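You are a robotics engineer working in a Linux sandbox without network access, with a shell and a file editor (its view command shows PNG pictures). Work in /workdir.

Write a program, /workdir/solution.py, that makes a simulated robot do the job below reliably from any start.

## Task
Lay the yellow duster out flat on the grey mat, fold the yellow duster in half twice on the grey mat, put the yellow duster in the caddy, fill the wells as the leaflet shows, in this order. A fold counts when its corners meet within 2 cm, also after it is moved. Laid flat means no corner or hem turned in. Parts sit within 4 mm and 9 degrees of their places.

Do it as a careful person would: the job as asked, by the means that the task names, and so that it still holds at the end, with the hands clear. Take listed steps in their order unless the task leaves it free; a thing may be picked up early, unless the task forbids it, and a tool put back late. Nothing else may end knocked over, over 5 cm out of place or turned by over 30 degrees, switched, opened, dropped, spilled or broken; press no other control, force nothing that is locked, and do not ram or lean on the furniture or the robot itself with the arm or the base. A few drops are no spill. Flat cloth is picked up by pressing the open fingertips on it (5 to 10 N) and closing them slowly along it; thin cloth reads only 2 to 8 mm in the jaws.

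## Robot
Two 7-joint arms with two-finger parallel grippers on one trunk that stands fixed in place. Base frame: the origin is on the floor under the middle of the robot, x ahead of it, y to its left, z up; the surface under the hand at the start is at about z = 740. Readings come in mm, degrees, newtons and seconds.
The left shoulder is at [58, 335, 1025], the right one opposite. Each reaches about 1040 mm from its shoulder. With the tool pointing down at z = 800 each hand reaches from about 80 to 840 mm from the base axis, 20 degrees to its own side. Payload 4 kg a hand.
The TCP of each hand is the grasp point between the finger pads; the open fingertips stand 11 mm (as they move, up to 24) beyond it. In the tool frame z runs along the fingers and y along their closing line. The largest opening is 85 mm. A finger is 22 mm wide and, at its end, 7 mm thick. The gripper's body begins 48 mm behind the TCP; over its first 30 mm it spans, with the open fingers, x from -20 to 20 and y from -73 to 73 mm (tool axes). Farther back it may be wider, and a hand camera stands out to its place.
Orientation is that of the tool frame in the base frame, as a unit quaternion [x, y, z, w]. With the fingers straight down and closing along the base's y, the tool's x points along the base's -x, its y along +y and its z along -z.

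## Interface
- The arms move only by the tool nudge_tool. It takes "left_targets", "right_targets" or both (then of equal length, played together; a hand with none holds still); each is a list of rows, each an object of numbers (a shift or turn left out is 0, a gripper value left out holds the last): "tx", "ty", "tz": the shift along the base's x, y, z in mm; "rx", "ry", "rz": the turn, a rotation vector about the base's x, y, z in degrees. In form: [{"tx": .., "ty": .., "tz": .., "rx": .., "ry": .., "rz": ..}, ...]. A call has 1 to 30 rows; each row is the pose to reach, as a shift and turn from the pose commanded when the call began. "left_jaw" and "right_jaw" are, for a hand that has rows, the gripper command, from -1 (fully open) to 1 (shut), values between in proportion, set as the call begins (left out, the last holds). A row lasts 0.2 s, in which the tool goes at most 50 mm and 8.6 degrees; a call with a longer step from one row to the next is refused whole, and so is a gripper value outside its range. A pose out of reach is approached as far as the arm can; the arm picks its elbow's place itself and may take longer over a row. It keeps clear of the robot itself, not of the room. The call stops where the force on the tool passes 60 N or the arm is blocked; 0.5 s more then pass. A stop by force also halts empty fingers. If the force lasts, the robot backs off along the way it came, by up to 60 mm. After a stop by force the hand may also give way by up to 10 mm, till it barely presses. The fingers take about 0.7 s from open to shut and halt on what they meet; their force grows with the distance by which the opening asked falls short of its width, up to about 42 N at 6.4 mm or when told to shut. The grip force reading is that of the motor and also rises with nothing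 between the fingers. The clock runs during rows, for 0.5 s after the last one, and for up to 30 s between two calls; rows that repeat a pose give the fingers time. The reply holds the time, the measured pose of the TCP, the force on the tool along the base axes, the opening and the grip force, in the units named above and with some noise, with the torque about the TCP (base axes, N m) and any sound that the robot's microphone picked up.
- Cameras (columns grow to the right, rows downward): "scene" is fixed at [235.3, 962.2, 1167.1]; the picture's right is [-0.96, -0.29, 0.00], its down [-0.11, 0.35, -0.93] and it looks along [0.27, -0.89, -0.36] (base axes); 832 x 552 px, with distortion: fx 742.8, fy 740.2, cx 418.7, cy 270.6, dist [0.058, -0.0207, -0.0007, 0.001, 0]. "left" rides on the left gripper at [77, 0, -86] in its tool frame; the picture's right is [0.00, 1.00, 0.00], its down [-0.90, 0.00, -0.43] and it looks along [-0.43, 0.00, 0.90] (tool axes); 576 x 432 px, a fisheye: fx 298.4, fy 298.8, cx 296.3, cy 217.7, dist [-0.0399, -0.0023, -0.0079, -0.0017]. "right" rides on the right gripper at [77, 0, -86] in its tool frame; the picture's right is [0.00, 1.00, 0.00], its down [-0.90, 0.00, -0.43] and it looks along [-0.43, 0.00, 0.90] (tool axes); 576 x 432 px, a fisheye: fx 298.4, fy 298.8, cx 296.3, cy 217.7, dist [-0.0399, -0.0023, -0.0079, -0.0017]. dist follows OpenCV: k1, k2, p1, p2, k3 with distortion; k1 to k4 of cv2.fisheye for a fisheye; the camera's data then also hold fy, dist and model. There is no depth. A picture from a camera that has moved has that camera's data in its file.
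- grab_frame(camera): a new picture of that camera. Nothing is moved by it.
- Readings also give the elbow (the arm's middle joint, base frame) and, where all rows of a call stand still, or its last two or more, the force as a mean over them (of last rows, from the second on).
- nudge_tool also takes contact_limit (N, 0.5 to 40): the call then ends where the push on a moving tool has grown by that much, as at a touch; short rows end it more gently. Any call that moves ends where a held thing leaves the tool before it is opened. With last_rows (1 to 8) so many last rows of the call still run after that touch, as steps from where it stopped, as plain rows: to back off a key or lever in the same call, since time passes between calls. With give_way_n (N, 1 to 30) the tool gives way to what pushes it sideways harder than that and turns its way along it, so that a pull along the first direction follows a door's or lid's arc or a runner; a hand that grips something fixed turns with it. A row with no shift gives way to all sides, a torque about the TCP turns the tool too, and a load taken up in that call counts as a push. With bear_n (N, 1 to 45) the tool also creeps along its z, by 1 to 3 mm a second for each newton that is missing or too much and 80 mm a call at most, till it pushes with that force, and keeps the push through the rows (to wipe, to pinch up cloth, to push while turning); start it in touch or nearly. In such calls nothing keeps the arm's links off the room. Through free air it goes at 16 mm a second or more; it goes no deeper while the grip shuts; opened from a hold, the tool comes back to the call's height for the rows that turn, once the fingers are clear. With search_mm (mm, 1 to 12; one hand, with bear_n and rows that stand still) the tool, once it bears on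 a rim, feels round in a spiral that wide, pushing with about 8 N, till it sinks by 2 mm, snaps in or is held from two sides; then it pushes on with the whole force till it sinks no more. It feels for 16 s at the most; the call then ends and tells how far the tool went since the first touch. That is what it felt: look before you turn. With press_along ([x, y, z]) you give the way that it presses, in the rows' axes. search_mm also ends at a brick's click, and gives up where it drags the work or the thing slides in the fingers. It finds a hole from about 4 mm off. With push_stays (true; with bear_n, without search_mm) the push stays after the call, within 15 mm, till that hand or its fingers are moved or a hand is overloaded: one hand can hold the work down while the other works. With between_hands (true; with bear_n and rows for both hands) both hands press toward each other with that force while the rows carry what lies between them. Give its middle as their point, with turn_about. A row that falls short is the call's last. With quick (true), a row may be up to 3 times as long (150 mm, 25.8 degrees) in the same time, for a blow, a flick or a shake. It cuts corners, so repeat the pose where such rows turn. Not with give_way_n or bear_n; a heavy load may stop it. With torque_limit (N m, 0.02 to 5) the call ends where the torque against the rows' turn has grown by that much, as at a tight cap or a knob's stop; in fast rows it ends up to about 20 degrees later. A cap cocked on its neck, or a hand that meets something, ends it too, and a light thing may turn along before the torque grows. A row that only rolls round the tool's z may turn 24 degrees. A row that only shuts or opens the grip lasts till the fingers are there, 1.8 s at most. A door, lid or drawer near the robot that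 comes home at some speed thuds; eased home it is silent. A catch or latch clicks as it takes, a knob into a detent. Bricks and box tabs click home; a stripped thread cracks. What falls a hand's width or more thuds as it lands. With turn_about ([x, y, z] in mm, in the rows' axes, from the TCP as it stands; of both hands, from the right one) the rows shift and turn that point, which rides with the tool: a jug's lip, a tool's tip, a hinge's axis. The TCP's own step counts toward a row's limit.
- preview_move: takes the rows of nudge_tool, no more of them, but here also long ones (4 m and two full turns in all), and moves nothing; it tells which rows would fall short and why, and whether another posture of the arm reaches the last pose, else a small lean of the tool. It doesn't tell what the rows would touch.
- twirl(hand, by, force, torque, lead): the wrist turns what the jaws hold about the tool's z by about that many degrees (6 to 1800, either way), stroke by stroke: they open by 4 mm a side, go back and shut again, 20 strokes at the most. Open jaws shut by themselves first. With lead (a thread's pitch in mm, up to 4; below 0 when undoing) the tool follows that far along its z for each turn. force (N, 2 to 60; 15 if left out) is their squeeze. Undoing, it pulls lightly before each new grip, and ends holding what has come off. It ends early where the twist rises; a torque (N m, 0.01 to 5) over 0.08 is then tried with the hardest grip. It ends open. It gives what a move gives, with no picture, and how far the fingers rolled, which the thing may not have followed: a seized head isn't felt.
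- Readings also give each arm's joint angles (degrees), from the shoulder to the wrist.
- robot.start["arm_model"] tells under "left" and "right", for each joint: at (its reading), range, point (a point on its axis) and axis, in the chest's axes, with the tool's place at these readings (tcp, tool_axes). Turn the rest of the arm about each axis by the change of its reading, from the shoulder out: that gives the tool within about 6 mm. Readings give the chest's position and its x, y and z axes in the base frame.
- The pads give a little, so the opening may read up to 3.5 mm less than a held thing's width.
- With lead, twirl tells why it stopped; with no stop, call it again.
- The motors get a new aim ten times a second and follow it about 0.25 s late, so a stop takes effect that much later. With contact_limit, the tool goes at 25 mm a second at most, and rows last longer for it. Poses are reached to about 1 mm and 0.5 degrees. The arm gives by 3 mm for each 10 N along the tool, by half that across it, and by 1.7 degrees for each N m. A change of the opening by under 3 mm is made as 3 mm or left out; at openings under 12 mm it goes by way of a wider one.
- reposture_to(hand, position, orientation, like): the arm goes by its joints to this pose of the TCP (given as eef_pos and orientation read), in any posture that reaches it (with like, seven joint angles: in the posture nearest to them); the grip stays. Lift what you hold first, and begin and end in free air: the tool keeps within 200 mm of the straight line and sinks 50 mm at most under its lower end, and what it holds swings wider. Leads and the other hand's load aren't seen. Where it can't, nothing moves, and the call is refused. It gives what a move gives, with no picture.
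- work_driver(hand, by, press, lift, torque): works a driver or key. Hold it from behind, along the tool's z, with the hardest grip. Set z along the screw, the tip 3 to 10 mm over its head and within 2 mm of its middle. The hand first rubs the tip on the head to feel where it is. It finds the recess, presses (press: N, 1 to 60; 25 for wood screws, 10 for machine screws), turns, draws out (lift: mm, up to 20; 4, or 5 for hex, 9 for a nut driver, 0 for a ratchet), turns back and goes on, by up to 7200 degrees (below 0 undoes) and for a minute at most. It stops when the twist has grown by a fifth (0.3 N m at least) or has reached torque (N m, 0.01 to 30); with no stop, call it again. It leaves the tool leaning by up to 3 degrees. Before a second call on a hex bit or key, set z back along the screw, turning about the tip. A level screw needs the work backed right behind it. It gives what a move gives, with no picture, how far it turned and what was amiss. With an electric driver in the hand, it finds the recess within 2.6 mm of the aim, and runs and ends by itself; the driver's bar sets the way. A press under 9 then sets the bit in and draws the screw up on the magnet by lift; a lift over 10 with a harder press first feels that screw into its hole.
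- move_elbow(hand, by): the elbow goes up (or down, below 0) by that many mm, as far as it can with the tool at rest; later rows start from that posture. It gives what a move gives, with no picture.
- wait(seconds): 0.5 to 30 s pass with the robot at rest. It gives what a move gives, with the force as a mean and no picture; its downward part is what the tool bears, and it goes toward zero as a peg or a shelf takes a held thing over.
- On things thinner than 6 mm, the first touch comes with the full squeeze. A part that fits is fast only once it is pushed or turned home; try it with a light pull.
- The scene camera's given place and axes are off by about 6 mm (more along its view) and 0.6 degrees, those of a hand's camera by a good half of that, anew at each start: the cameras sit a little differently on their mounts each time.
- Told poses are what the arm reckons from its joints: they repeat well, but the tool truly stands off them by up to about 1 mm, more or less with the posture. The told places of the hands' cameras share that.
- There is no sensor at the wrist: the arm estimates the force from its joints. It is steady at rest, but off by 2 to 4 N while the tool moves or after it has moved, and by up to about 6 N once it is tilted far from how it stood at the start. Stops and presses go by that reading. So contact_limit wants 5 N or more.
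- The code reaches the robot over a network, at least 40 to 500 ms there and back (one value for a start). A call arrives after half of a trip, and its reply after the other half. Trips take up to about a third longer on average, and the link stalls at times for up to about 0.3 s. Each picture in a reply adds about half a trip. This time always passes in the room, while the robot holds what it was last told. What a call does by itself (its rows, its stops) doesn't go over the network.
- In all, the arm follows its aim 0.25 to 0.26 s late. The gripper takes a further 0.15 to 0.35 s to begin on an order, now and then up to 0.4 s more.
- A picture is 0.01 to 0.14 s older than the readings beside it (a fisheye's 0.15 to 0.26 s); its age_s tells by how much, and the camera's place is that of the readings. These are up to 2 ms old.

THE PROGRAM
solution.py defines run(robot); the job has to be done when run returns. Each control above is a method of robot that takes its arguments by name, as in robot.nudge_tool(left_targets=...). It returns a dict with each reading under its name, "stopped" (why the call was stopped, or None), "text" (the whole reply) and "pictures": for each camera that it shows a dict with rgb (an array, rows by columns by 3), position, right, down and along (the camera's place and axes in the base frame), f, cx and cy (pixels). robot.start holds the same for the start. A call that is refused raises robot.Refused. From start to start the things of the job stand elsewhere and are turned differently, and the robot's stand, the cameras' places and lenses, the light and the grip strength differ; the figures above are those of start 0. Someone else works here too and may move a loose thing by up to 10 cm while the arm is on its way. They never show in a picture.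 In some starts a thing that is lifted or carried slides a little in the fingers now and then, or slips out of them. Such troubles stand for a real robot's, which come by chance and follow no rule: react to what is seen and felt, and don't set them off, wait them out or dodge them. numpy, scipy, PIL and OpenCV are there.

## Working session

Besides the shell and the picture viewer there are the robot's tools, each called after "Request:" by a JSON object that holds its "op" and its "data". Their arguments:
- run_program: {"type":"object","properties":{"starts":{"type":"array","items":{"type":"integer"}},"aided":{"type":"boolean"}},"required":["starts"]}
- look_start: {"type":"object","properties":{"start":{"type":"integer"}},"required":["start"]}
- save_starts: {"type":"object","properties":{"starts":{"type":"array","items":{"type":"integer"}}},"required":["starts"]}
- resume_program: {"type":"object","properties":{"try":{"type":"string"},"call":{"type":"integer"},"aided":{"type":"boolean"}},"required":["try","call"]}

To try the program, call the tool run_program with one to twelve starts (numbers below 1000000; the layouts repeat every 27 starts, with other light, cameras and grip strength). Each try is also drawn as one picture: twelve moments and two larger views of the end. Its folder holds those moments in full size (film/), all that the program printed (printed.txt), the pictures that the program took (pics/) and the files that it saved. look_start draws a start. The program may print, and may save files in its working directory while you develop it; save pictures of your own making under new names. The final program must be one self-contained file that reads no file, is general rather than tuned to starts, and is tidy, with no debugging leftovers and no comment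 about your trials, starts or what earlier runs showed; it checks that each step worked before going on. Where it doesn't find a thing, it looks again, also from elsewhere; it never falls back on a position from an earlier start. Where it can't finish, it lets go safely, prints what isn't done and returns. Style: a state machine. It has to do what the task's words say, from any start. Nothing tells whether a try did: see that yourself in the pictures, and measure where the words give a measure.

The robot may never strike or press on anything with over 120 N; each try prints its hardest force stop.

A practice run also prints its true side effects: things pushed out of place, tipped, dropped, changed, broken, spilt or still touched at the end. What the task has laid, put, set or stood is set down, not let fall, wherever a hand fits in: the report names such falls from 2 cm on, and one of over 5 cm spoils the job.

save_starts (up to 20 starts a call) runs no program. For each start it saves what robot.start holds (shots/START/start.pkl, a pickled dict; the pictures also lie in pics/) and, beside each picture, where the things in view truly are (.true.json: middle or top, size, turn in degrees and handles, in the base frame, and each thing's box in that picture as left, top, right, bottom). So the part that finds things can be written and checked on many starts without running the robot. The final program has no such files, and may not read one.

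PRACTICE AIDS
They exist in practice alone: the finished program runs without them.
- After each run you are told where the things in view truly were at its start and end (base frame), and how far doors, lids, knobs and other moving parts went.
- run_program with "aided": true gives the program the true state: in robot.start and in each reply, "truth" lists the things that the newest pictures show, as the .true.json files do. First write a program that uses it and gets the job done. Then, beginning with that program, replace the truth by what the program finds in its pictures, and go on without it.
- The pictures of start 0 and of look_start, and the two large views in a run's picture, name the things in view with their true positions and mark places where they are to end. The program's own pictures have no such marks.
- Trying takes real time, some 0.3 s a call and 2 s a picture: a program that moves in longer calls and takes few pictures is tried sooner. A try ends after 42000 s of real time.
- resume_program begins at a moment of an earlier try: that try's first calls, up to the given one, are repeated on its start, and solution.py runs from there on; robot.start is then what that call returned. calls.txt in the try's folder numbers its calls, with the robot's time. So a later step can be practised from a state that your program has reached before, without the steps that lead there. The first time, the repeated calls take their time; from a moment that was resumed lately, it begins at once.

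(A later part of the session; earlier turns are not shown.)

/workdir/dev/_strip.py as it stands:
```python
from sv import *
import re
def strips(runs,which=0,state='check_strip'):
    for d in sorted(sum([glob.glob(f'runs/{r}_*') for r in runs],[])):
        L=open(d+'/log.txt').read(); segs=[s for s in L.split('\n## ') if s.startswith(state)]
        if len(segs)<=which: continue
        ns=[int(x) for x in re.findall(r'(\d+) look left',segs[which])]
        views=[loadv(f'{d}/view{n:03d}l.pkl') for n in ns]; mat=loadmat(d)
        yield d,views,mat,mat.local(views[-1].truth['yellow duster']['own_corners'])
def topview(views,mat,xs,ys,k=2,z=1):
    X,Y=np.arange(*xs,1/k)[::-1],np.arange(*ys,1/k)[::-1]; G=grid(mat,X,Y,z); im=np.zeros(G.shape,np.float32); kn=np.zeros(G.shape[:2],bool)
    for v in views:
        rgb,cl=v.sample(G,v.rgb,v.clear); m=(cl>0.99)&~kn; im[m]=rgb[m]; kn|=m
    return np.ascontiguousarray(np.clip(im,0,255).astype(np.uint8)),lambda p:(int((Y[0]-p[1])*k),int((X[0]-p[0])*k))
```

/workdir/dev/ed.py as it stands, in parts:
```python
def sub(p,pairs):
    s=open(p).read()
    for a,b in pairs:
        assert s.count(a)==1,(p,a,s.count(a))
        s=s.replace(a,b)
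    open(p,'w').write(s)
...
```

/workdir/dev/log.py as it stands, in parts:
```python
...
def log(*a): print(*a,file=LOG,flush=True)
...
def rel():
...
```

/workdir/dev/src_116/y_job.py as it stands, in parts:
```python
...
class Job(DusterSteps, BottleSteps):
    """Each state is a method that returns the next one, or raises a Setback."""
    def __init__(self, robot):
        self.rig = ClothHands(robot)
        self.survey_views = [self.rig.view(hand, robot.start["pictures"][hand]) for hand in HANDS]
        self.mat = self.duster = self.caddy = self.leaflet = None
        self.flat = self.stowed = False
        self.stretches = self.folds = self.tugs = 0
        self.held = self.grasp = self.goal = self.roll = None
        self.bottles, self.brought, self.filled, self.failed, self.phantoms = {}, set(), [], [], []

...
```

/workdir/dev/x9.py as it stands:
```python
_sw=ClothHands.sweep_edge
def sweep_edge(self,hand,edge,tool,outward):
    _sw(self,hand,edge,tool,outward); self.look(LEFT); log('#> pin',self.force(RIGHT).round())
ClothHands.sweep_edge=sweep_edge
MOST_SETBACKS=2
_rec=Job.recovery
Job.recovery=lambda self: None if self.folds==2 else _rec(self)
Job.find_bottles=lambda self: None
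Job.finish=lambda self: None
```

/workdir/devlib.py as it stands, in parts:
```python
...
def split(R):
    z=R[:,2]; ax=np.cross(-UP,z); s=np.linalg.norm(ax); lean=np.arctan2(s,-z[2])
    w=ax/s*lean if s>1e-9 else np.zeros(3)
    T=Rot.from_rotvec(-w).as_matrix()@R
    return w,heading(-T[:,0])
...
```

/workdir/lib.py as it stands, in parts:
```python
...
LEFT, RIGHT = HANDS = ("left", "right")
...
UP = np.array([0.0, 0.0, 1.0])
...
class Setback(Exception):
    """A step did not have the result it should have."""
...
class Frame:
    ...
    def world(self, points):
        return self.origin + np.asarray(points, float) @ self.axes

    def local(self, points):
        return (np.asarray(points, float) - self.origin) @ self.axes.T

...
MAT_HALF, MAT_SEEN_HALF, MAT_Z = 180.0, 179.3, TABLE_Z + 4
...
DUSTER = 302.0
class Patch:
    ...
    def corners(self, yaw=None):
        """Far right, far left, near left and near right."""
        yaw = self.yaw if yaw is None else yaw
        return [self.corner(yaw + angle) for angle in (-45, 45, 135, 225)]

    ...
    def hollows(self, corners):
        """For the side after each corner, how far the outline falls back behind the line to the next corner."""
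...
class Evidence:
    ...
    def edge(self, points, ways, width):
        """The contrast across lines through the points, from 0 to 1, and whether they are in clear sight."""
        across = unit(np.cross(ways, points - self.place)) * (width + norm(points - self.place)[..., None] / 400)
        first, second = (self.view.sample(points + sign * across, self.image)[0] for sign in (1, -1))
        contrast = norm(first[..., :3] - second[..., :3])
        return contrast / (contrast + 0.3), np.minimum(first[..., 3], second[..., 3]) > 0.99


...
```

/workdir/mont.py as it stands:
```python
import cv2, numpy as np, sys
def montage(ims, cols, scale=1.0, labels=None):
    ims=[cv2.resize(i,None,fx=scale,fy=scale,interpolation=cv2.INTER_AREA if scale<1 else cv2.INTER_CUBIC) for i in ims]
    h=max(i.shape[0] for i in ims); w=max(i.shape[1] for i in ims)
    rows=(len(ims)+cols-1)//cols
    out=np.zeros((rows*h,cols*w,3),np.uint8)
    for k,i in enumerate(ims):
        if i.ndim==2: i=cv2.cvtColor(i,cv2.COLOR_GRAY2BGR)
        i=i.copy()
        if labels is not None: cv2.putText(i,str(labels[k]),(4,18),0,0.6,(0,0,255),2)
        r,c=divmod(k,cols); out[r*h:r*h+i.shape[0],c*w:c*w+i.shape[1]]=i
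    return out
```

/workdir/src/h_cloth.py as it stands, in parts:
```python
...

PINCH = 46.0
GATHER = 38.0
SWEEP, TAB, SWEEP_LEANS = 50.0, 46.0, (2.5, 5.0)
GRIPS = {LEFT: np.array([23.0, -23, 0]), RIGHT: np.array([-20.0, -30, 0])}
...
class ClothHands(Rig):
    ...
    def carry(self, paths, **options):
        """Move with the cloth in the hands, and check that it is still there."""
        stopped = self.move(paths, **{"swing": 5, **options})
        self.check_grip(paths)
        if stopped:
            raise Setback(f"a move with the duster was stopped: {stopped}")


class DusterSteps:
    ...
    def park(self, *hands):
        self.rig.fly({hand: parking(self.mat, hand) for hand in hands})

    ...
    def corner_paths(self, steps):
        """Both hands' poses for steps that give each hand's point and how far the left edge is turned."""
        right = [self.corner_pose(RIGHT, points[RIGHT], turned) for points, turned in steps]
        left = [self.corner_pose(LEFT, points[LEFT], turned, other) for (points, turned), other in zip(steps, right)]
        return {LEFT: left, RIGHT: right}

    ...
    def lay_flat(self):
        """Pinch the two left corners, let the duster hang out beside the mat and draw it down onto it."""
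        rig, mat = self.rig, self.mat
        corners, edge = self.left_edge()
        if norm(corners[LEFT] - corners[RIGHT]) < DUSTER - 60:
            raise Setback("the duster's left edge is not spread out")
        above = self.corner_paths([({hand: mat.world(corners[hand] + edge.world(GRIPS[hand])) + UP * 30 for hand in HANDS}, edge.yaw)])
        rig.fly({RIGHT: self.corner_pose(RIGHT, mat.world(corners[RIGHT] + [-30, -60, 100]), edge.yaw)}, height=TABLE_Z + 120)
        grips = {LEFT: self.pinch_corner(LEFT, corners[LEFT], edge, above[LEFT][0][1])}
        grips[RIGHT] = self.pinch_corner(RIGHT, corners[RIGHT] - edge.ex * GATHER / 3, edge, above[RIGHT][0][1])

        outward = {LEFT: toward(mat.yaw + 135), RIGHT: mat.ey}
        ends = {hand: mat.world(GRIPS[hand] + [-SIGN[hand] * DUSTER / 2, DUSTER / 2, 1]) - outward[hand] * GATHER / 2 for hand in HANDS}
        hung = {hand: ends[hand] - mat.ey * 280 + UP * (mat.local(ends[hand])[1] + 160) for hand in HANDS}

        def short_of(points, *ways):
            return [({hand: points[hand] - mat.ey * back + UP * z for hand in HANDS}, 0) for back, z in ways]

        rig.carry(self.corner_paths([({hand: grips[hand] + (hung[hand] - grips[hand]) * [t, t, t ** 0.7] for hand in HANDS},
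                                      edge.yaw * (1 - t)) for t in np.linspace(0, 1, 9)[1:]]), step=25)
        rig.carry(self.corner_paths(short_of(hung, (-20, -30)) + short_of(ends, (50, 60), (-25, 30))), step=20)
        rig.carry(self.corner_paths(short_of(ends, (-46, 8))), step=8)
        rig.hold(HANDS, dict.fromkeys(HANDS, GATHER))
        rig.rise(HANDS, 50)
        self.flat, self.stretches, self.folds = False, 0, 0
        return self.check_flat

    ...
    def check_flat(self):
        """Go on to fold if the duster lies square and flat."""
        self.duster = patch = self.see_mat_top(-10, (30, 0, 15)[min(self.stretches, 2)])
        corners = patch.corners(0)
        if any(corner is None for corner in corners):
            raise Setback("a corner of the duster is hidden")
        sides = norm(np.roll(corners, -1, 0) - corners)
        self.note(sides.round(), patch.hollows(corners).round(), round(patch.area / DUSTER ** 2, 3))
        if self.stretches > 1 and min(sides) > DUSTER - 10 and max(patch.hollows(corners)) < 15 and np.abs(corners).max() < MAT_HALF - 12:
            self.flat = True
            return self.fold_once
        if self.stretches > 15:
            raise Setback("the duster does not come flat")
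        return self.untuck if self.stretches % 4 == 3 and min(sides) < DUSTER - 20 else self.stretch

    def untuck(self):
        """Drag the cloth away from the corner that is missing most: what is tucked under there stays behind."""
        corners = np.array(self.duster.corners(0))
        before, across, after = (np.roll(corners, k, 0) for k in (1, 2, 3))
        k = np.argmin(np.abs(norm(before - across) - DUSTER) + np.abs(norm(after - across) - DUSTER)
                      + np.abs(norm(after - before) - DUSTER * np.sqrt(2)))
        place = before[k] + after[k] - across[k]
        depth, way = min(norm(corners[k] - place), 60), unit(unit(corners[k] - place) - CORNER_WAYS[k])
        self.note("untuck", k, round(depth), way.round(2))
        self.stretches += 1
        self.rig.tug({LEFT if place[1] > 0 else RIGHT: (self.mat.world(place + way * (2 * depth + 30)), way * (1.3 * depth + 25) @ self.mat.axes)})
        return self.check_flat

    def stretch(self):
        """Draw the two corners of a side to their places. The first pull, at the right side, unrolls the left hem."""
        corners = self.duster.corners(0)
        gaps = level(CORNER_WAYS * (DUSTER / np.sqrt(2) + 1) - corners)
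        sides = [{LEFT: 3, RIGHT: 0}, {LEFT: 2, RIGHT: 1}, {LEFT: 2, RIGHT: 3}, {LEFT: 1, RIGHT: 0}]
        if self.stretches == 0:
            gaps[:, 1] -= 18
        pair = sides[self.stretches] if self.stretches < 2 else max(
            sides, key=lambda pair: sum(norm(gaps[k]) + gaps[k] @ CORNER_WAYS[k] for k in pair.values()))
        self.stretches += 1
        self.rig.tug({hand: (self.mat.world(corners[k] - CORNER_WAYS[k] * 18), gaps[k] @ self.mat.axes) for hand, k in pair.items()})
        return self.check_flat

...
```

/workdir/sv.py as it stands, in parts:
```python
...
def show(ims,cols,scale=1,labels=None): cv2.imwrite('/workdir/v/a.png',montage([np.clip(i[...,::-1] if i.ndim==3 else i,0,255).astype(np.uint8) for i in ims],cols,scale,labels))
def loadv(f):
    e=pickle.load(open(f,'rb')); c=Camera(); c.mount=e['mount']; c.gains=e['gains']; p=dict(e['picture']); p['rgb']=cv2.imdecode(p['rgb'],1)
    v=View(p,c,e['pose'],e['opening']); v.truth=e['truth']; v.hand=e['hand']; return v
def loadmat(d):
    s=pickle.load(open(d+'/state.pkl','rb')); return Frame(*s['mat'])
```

```bash
cd /workdir; for s in 417 428; do echo == $s; sed -n '1,/## fold_once/p' runs/107_start$s/log.txt | grep "^##\|^#>\|^!!" | grep -v "check_flat [0-9]" | cut -c1-150; done
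```

```text
== 417
## survey 0 [[323, -426, -3], [284, -126, -2], [-18, -159, 1], [22, -459, -3]] top 2 open 1.00
## find_duster 11 [[325, -424, -3], [284, -124, -2], [-17, -159, 1], [24, -459, -3]] top 2 open 1.00
## clear_corners 13 [[325, -424, -3], [284, -124, -2], [-17, -159, 1], [24, -459, -3]] top 2 open 1.00
## find_duster 18 [[300, -424, -3], [287, -122, -2], [-15, -127, 1], [-4, -429, -3]] top 3 open 1.00
## clear_corners 22 [[300, -424, -3], [287, -122, -2], [-15, -127, 1], [-4, -429, -3]] top 3 open 1.00
## lay_flat 22 [[300, -424, -3], [287, -122, -2], [-15, -127, 1], [-4, -429, -3]] top 3 open 1.00
#> [272. 297. 295. 275.] [12. 22. 14.  4.] 0.783
## stretch 48 [[165, -108, 1], [150, 161, 1], [-135, 184, 17], [-92, -102, 1]] top 25 open 0.84
#> [296. 296. 266. 265.] [12.  5.  4.  2.] 0.85
## stretch 57 [[143, -162, 1], [134, 136, 3], [-164, 138, 6], [-86, -103, 1]] top 17 open 0.91
#> [296. 300. 273. 265.] [12.  3. -0.  2.] 0.877
## stretch 65 [[153, -150, 1], [150, 149, 3], [-153, 150, 2], [-86, -102, 1]] top 19 open 0.94
#> [285. 298. 244. 287.] [18.  2.  3. -0.] 0.856
## untuck 73 [[152, -151, 1], [133, 136, 1], [-167, 130, 3], [-82, -101, 1]] top 16 open 0.93
#> untuck 3 44 [0.53 0.85 0.  ]
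#> [286. 298. 237. 284.] [17.  2.  3. -1.] 0.84
## stretch 87 [[151, -152, 1], [133, 136, 1], [-167, 130, 3], [-81, -101, 1]] top 17 open 0.92
#> [288. 293. 259. 272.] [16.  4. -2.  1.] 0.857
## stretch 96 [[150, -154, 1], [133, 136, 1], [-162, 134, 6], [-84, -101, 1]] top 15 open 0.92
#> [292. 289. 297. 240.] [12.  6. -5.  6.] 0.86
## stretch 104 [[143, -162, 1], [128, 135, 3], [-164, 133, 4], [-84, -100, 1]] top 14 open 0.94
#> [300. 291. 285. 232.] [10.  5. -1.  4.] 0.839
## untuck 112 [[95, -189, 1], [130, 109, 3], [-162, 142, 3], [-91, -101, 1]] top 17 open 0.91
#> untuck 3 60 [0.88 0.48 0.  ]
!! untuck reposture_to was refused: it found no way there; nothing moved
## recover_duster 116 [[95, -189, 1], [130, 109, 3], [-162, 142, 3], [-91, -101, 1]] top 17 open 0.91
#> [300. 291. 285. 232.] [10.  5. -1.  4.] 0.839
## stretch 125 [[95, -189, 1], [130, 109, 3], [-162, 142, 3], [-91, -101, 1]] top 17 open 0.91
#> [297. 297. 284. 254.] [ 9.  3. -3.  5.] 0.899
## untuck 133 [[151, -154, 1], [151, 147, 3], [-150, 143, 3], [-88, -97, 1]] top 12 open 0.99
#> untuck 3 47 [0.84 0.55 0.  ]
!! untuck reposture_to was refused: it found no way there; nothing moved
## recover_duster 137 [[151, -154, 1], [151, 147, 3], [-150, 143, 3], [-88, -97, 1]] top 12 open 0.99
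#> [297. 298. 284. 254.] [ 9.  3. -3.  5.] 0.9
## stretch 151 [[151, -154, 1], [151, 147, 3], [-150, 143, 3], [-88, -97, 1]] top 12 open 0.99
#> [299. 289. 288. 241.] [10.  4. -2.  5.] 0.862
## untuck 159 [[105, -188, 1], [137, 110, 2], [-153, 146, 2], [-92, -101, 1]] top 15 open 0.93
#> untuck 3 51 [0.88 0.47 0.  ]
#> [296. 278. 282. 196.] [ 7.  5. -1. 13.] 0.762
## stretch 175 [[109, -192, 0], [128, 106, 1], [-153, 93, 4], [-73, -127, 1]] top 34 open 0.82
#> [297. 298. 292. 245.] [10.  3. -2.  6.] 0.889
## stretch 183 [[146, -152, 1], [152, 149, 2], [-149, 148, 3], [-82, -120, 1]] top 17 open 0.97
#> [292. 295. 288. 265.] [12.  2. -0.  5.] 0.898
## stretch 191 [[151, -151, 1], [147, 145, 2], [-150, 144, 3], [-90, -126, 1]] top 13 open 0.97
#> [293. 291. 290. 255.] [12.  3. -1.  4.] 0.876
## untuck 199 [[126, -171, 1], [141, 127, 2], [-153, 145, 2], [-101, -133, 1]] top 14 open 0.95
#> untuck 3 36 [0.9  0.43 0.  ]
#> [294. 292. 288. 251.] [12.  2. -1.  4.] 0.868
## stretch 212 [[126, -171, 1], [142, 127, 2], [-153, 142, 2], [-99, -132, 2]] top 17 open 0.94
#> [297. 298. 288. 267.] [10.  3. -1.  5.] 0.91
## stretch 220 [[153, -154, 1], [150, 147, 2], [-151, 142, 3], [-99, -132, 1]] top 18 open 0.99
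#> [295. 295. 286. 259.] [10.  2. -1.  5.] 0.894
## stretch 228 [[128, -170, 1], [145, 129, 1], [-153, 144, 2], [-106, -127, 1]] top 13 open 0.97
#> [298. 297. 289. 269.] [10.  4. -1.  5.] 0.914
## untuck 236 [[153, -155, 1], [150, 146, 2], [-151, 142, 2], [-101, -122, 1]] top 13 open 0.99
#> untuck 3 30 [0.84 0.55 0.  ]
#> [297. 297. 275. 256.] [11.  3. -3.  6.] 0.869
## stretch 249 [[154, -154, 1], [150, 147, 2], [-150, 142, 1], [-98, -117, 1]] top 23 open 0.94
#> [295. 294. 293. 286.] [12.  3.  1.  5.] 0.927
## stretch 258 [[135, -166, 1], [144, 133, 2], [-154, 145, 2], [-148, -137, 1]] top 5 open 1.00
#> [298. 297. 278. 299.] [10.  3.  2.  3.] 0.931
## stretch 266 [[151, -155, 1], [151, 146, 2], [-150, 146, 2], [-135, -135, 1]] top 4 open 1.00
#> [295. 297. 282. 298.] [11.  3.  2.  3.] 0.93
## stretch 274 [[151, -155, 1], [151, 145, 2], [-150, 146, 2], [-134, -137, 1]] top 5 open 1.00
#> [296. 297. 282. 298.] [11.  3.  1.  3.] 0.931
!! check_flat the duster does not come flat
## recover_duster 282 [[151, -155, 1], [151, 145, 2], [-151, 145, 2], [-133, -137, 1]] top 5 open 1.00
#> [296. 298. 279. 301.] [12.  3.  2.  3.] 0.931
## stretch 293 [[151, -155, 1], [151, 145, 2], [-151, 145, 2], [-133, -137, 1]] top 5 open 1.00
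#> [295. 298. 280. 300.] [11.  3.  3.  3.] 0.931
## untuck 301 [[151, -155, 1], [150, 145, 1], [-151, 144, 2], [-133, -138, 1]] top 5 open 1.00
#> untuck 3 15 [0.32 0.95 0.  ]
#> [297. 297. 262. 274.] [10.  4. -1.  2.] 0.88
## stretch 309 [[149, -155, 1], [150, 145, 1], [-151, 144, 2], [-122, -103, 1]] top 25 open 0.95
#> [294. 296. 277. 277.] [11.  2. -1.  2.] 0.915
## stretch 318 [[137, -162, 1], [149, 137, 2], [-151, 148, 4], [-130, -110, 8]] top 17 open 0.99
#> [291. 296. 264. 295.] [13.  2.  1.  1.] 0.914
## stretch 327 [[134, -168, 1], [132, 127, 1], [-166, 129, 4], [-141, -125, 7]] top 12 open 0.99
#> [295. 298. 279. 298.] [12.  2.  2.  3.] 0.922
## untuck 335 [[148, -149, 1], [149, 150, 2], [-152, 149, 3], [-142, -124, 1]] top 14 open 1.00
#> untuck 3 16 [0.41 0.91 0.  ]
#> [295. 298. 253. 284.] [13.  2.  5.  3.] 0.865
## stretch 343 [[148, -149, 1], [149, 150, 2], [-152, 149, 3], [-134, -107, 1]] top 26 open 0.94
#> [294. 298. 295. 298.] [13.  3.  2.  7.] 0.929
## fold_once 351 [[151, -150, 1], [147, 148, 2], [-154, 144, 3], [-148, -152, 1]] top 6 open 1.00
== 428
## survey 0 [[349, -483, -3], [324, -182, -2], [21, -201, -3], [48, -497, -16]] top -1 open 1.00
## find_duster 11 [[349, -483, -3], [324, -181, -2], [22, -202, -3], [49, -497, -16]] top -1 open 1.00
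## clear_corners 13 [[349, -483, -3], [324, -181, -2], [22, -202, -3], [49, -497, -16]] top -1 open 1.00
## lay_flat 13 [[349, -483, -3], [324, -181, -2], [22, -202, -3], [49, -497, -16]] top -1 open 1.00
#> [272. 282. 245. 296.] [12.  9. 21. -1.] 0.787
## stretch 42 [[164, -108, 1], [151, 159, 1], [-137, 182, 21], [-133, -80, 1]] top 25 open 0.86
#> [298. 297. 285. 297.] [ 9.  3. 21.  6.] 0.89
## stretch 54 [[153, -168, 1], [138, 133, 3], [-161, 120, 5], [-148, -164, 1]] top 19 open 0.97
#> [298. 301. 291. 299.] [11.  4. 14.  3.] 0.915
## stretch 66 [[159, -151, 1], [153, 150, 3], [-150, 147, 3], [-143, -143, 1]] top 16 open 0.99
#> [298. 301. 288. 301.] [10.  3. 17.  4.] 0.914
## stretch 79 [[155, -153, 1], [153, 148, 3], [-150, 147, 3], [-148, -143, 1]] top 14 open 0.99
#> [298. 300. 289. 300.] [10.  4. 16.  5.] 0.911
## stretch 91 [[155, -153, 1], [153, 148, 3], [-150, 147, 3], [-148, -143, 1]] top 14 open 0.99
#> [299. 299. 291. 299.] [10.  4. 15.  5.] 0.914
## stretch 103 [[155, -153, 1], [153, 148, 3], [-150, 147, 3], [-148, -143, 1]] top 14 open 0.99
#> [299. 300. 289. 300.] [10.  4. 16.  5.] 0.915
## stretch 116 [[152, -155, 1], [152, 146, 3], [-150, 147, 4], [-151, -143, 1]] top 14 open 1.00
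#> [298. 300. 289. 301.] [11.  4. 15.  4.] 0.915
## stretch 128 [[152, -155, 1], [152, 146, 3], [-150, 147, 4], [-151, -143, 1]] top 13 open 1.00
#> [299. 299. 289. 300.] [10.  4. 15.  4.] 0.915
## stretch 140 [[152, -155, 1], [152, 146, 3], [-150, 147, 4], [-151, -143, 1]] top 13 open 1.00
#> [299. 300. 290. 300.] [10.  4. 15.  5.] 0.916
## stretch 153 [[152, -155, 1], [152, 146, 3], [-150, 147, 4], [-151, -143, 1]] top 13 open 1.00
#> [299. 301. 290. 300.] [10.  3. 14.  5.] 0.918
## stretch 165 [[152, -155, 1], [152, 146, 3], [-150, 147, 4], [-151, -143, 1]] top 13 open 1.00
#> [299. 299. 290. 300.] [10.  4. 14.  5.] 0.917
## stretch 177 [[152, -155, 1], [152, 146, 3], [-150, 147, 4], [-151, -144, 1]] top 13 open 1.00
#> [299. 299. 290. 300.] [10.  4. 14.  5.] 0.917
## stretch 190 [[152, -155, 1], [152, 146, 3], [-150, 147, 4], [-151, -144, 1]] top 14 open 1.00
#> [299. 299. 291. 300.] [10.  4. 15.  5.] 0.918
## stretch 202 [[152, -155, 1], [152, 146, 3], [-151, 147, 4], [-151, -144, 1]] top 14 open 1.00
#> [299. 299. 291. 300.] [10.  4. 14.  5.] 0.917
## stretch 214 [[152, -155, 1], [152, 146, 3], [-151, 147, 4], [-151, -144, 1]] top 14 open 1.00
#> [299. 300. 291. 301.] [11.  4. 14.  5.] 0.918
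## stretch 227 [[152, -155, 1], [152, 146, 3], [-151, 147, 4], [-151, -144, 1]] top 14 open 1.00
#> [299. 299. 291. 300.] [10.  4. 14.  5.] 0.918
!! check_flat the duster does not come flat
## recover_duster 239 [[152, -155, 1], [152, 146, 3], [-151, 147, 4], [-151, -145, 1]] top 14 open 1.00
#> [299. 298. 291. 301.] [10.  4. 14.  5.] 0.919
## stretch 254 [[152, -155, 1], [152, 146, 3], [-151, 147, 4], [-151, -145, 1]] top 14 open 1.00
#> [299. 299. 292. 300.] [10.  4. 14.  5.] 0.919
## fold_once 267 [[152, -155, 1], [152, 146, 3], [-151, 147, 4], [-151, -145, 1]] top 14 open 1.00
```

```bash
cd /workdir; python - <<'E'
from sv import *
import re
exec(open('dev/_strip.py').read())
ims=[];labs=[]
for s,ks in ((428,(0,1,2,8)),(417,(0,1,2,3,4,9,13,14))):
    d=f'runs/107_start{s}'; L=open(d+'/log.txt').read(); mat=loadmat(d)
    segs=[x for x in L.split('\n## ') if x.startswith('check_flat')]
    for k in ks:
        ns=[int(x) for x in re.findall(r'(\d+) look left',segs[k])]
        views=[loadv(f'{d}/view{n:03d}l.pkl') for n in ns]
        im,pt=topview(views,mat,(-200,200),(-200,200),k=1)
        for c in mat.local(views[-1].truth['yellow duster']['own_corners']): cv2.circle(im,pt(c),3,(255,0,0),1)
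        ims.append(im); labs.append(f'{s} {k}')
show(ims,4,1,labs)
E
```

```text
(no output)
```

View /workdir/v/a.png

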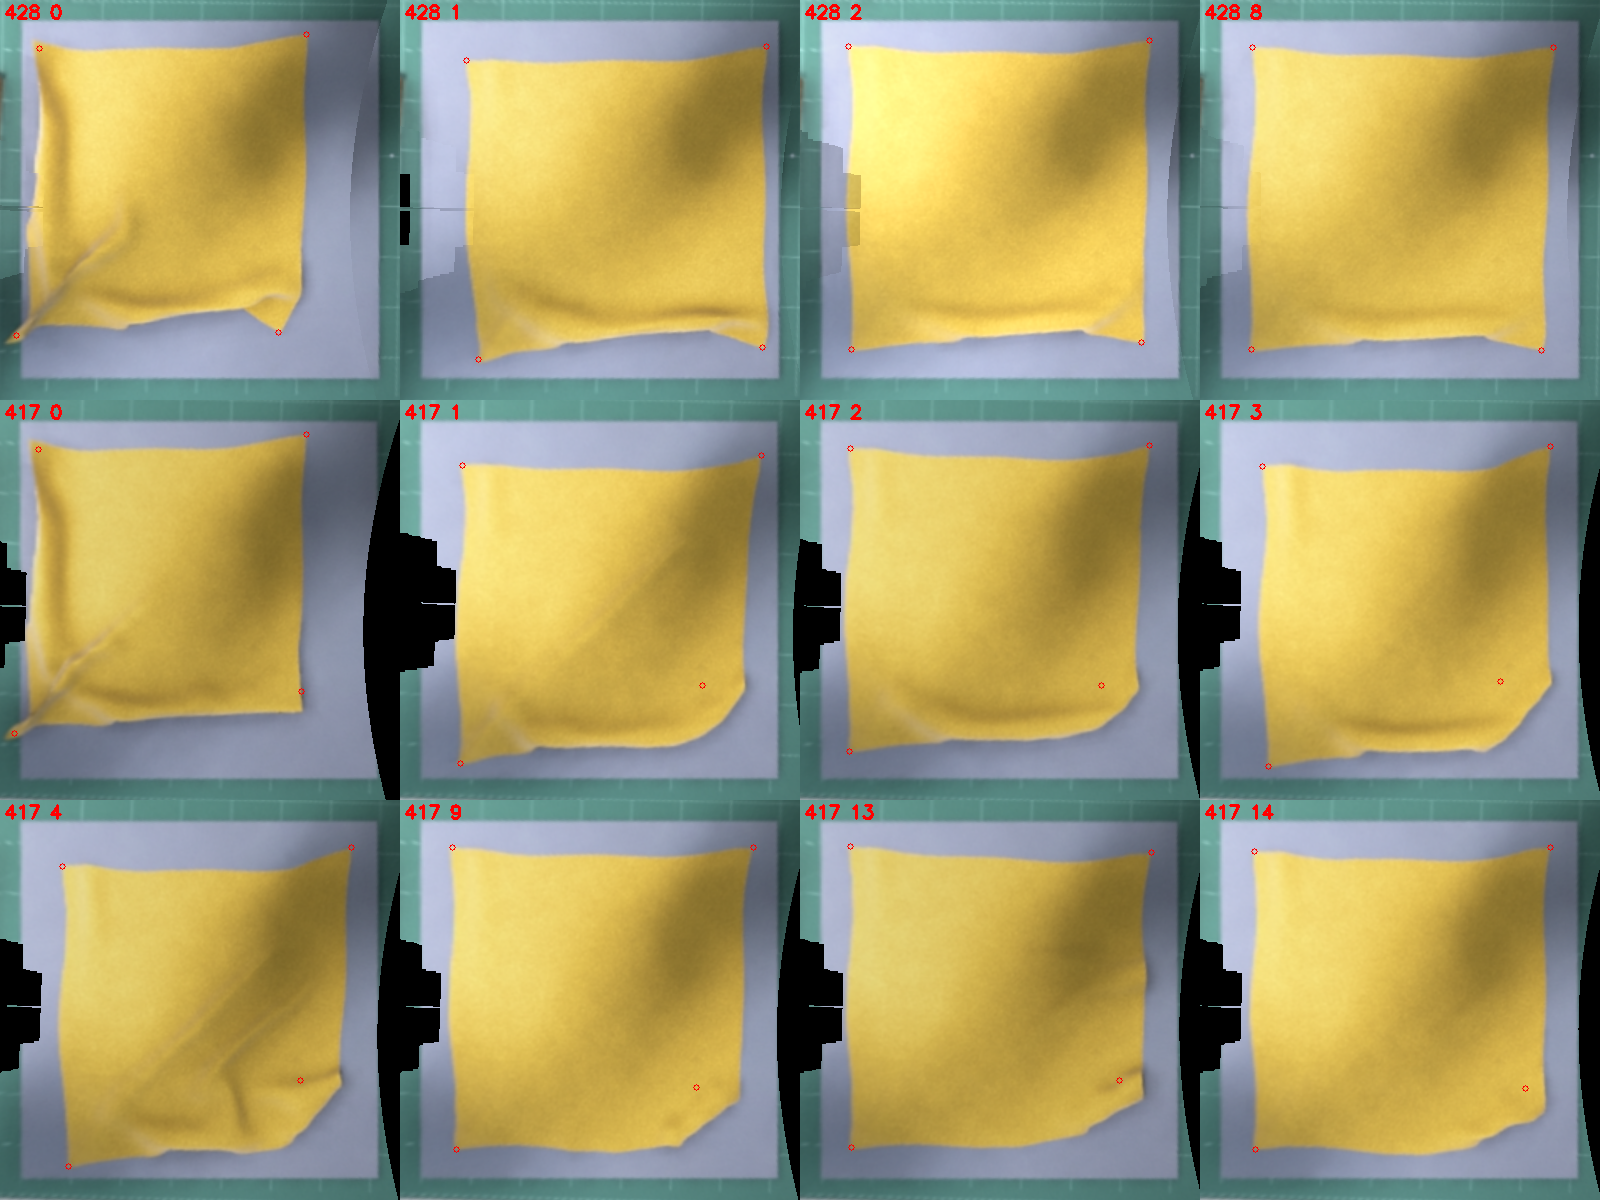

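```bash
cd /workdir; python - <<'E'
import glob,re,numpy as np,collections,pickle
rows=[];per=collections.defaultdict(list)
for d in sorted(glob.glob('runs/*_start*')):
    if int(d[5:8])<88: continue
    try: L=open(d+'/log.txt').read()
    except: continue
    if '## lay_flat' not in L: continue
    segs=L.split('\n## '); n=0; first=None
    for s,nx in zip(segs,segs[1:]):
        m=re.search(r'#> \[([\d. ]+)\] \[([-\d. ]+)\] ([\d.]+)',s)
        if not s.startswith('check_flat') or not m: continue
        t=re.findall(r'look left (\[\[.*\]\]) top (\d+) open ([\d.]+)',s)
        if not t: continue
        sides=np.array(m[1].split(),float); h=np.array(m[2].split(),float); top=int(t[-1][1])
        if first is None: first=(h[2],float(m[3]),eval(t[-1][0])[3][:2])
        n+=1
        if n>2: rows.append((d[5:8]+d[-4:],sides.min(),*h,float(m[3]),top,nx.split()[0]))
    per[int(d.split('start')[1])%27].append((n,)+first if first else (0,))
ok=[r for r in rows if r[7]<=7 and r[1]>292]
print('flat',len(ok),np.percentile(np.array([r[1:7] for r in ok]),[0,5,50,95,100],axis=0).round(3))
for r in rows:
    if r[7]>7 and r[1]>288 and not r[0].endswith('428'): print(r[0],np.array(r[1:8]).round(3).tolist(),r[8])
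for k in sorted(per): print(k,[(p[0],int(p[1]),p[3][0]) for p in per[k] if p[0]])
E
```

```text
flat 104 [[294.      9.      1.      1.      5.      0.929]
 [295.15   10.      2.      2.      6.      0.942]
 [297.     11.      3.5     2.5     7.      0.949]
 [299.     12.      5.      4.      8.      0.955]
 [300.     13.      7.      5.      9.      0.96 ]]
102t390 [293.0, 12.0, 1.0, 9.0, 6.0, 0.917, 15.0] fold_once
115t458 [299.0, 11.0, 5.0, 3.0, 7.0, 0.953, 8.0] fold_once
0 [(3, 12, -138), (3, 12, -137), (3, 14, -138), (3, 17, -139), (3, 12, -138), (3, 11, -140), (3, 14, -137)]
1 [(3, 1, -134), (3, 6, -134), (3, 17, -127), (3, 1, -135), (3, 1, -134)]
2 [(3, 16, -138), (3, 16, -136), (3, 16, -135)]
3 [(3, 17, -137), (3, 14, -134), (3, 16, -133), (3, 18, -134), (3, 15, -133), (3, 18, -136), (3, 17, -136), (3, 12, -135), (3, 18, -134)]
4 [(3, 16, -134), (3, -1, -133), (3, 2, -137)]
5 [(3, 19, -133), (3, 1, -135), (3, 1, -132)]
6 [(3, 16, -136), (3, 12, -138), (3, 0, -135), (3, 13, -136), (3, 15, -136)]
7 [(3, 20, -138), (3, 18, -135), (3, 1, -136), (3, 1, -134)]
8 [(3, 2, -136), (3, 17, -133), (3, 0, -135), (3, 2, -136)]
9 [(3, 12, -132), (3, -2, -132), (3, 17, -132), (3, 16, -133), (3, 13, -135)]
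10 [(3, 13, -132), (3, 12, -133), (3, 0, -133), (3, 16, -131)]
11 [(3, 14, -138), (3, 12, -135), (3, 13, -135), (3, 0, -133), (3, 16, -136)]
12 [(3, 16, -138), (14, 16, -76), (33, 14, -92)]
13 [(3, 1, -134), (3, 2, -135), (3, 3, -135), (3, 1, -136), (3, 1, -137)]
14 [(3, 12, -135), (3, 1, -134), (3, 1, -135)]
15 [(3, 27, -134), (3, 1, -133)]
16 [(3, 16, -137), (3, 16, -136)]
17 [(3, 14, -131), (3, 12, -132), (3, 13, -131), (3, 13, -134), (3, 12, -133)]
18 [(3, 1, -137), (3, 12, -138), (3, 17, -136), (3, 15, -135), (3, 0, -136)]
19 [(3, 1, -130), (3, 16, -132)]
20 [(3, 18, -140), (3, 16, -136)]
21 [(3, 2, -134), (3, 1, -133), (3, 15, -133)]
22 [(3, 10, -135), (3, 12, -135), (3, 0, -135), (3, 0, -134), (3, 12, -135), (3, 8, -134)]
23 [(3, 1, -133), (3, 1, -134), (19, 21, -133), (3, 0, -136), (3, 17, -136)]
24 [(3, 0, -135), (3, 16, -131)]
25 [(3, 14, -134), (3, 12, -130)]
26 [(3, 19, -136), (3, 15, -139), (3, 17, -132)]
```

```bash
cd /workdir; python - <<'E'
exec(open('dev/ed.py').read())
s=open('src/h_cloth.py').read()
a=s.index("    def untuck(self):"); b=s.index("    def stretch(self):")
open('src/h_cloth.py','w').write(s[:a]+s[b:])
sub('src/h_cloth.py',[
('''        """Go on to fold if the duster lies square and flat."""''','''        """Go on to fold if the duster lies square and flat. If a few pulls do not make it so, lay it anew."""'''),
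("""        if self.stretches > 1 and min(sides) > DUSTER - 10 and max(patch.hollows(corners)) < 15 and np.abs(corners).max() < MAT_HALF - 12:
            self.flat = True
            return self.fold_once
        if self.stretches > 15:
            raise Setback("the duster does not come flat")
        return self.untuck if self.stretches % 4 == 3 and min(sides) < DUSTER - 20 else self.stretch
""","""        whole = min(sides) > DUSTER - 10 and max(patch.hollows(corners)) < 15 and patch.area > (0.931 - 0.004 * self.lays) * DUSTER ** 2
        if self.stretches > 1 and whole and np.abs(corners).max() < MAT_HALF - 12:
            self.flat = True
            return self.fold_once
        return self.stretch if self.stretches < 4 else self.lay_flat
"""),
("""        above = self.corner_paths([({hand: mat.world(corners[hand] + edge.world(GRIPS[hand])) + UP * 30 for hand in HANDS}, edge.yaw)])
""","""        above = self.corner_paths([({hand: mat.world(corners[hand] + edge.world(GRIPS[hand])) + UP * 30 for hand in HANDS}, edge.yaw)])
        self.park(LEFT)
"""),
("""        rig.carry(self.corner_paths(short_of(hung, (-20, -30)) + short_of""","""        if LIFT or self.lays:
            rig.carry(self.corner_paths(short_of(hung, (0, 45), (0, 45), (0, 45), (-5, 15))), step=15)
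        rig.carry(self.corner_paths(short_of(hung, (-20, -30)) + short_of"""),
("""        self.flat, self.stretches, self.folds = False, 0, 0
""","""        self.flat, self.stretches, self.folds, self.lays = False, 0, 0, self.lays + 1
"""),
("PINCH = 46.0\n","PINCH = 46.0\nLIFT = 0\n"),
])
sub('src/y_job.py',[("self.stretches = self.folds = self.tugs = 0","self.lays = self.stretches = self.folds = self.tugs = 0")])
E
cat > dev/v1.py <<'E'
K=int(os.getcwd().split('start')[-1])//27%2
LIFT=K
log('## var',LIFT)
Job.fold_once=lambda self: log('## fold_once',rel())
MOST_STATES=30
E
python build.py dev/log.py dev/x9.py dev/v1.py; python -c "exec(open('dev/_smoke.py').read())" | tail -1 | cut -c1-100
python -c "
print([12+27*k for k in range(18,26)]+[23+27*k for k in (19,21)]+[15+27*19,2+27*19])"
```

```text
[498, 525, 552, 579, 606, 633, 660, 687, 536, 590, 528, 515]Traceback (most recent call last):
  File "<string>", line 1, in <module>
    exec(open('dev/_smoke.py').read())
    ~~~~^^^^^^^^^^^^^^^^^^^^^^^^^^^^^^
  File "<string>", line 17, in <module>
AttributeError: 'Job' object has no attribute 'untuck'
```

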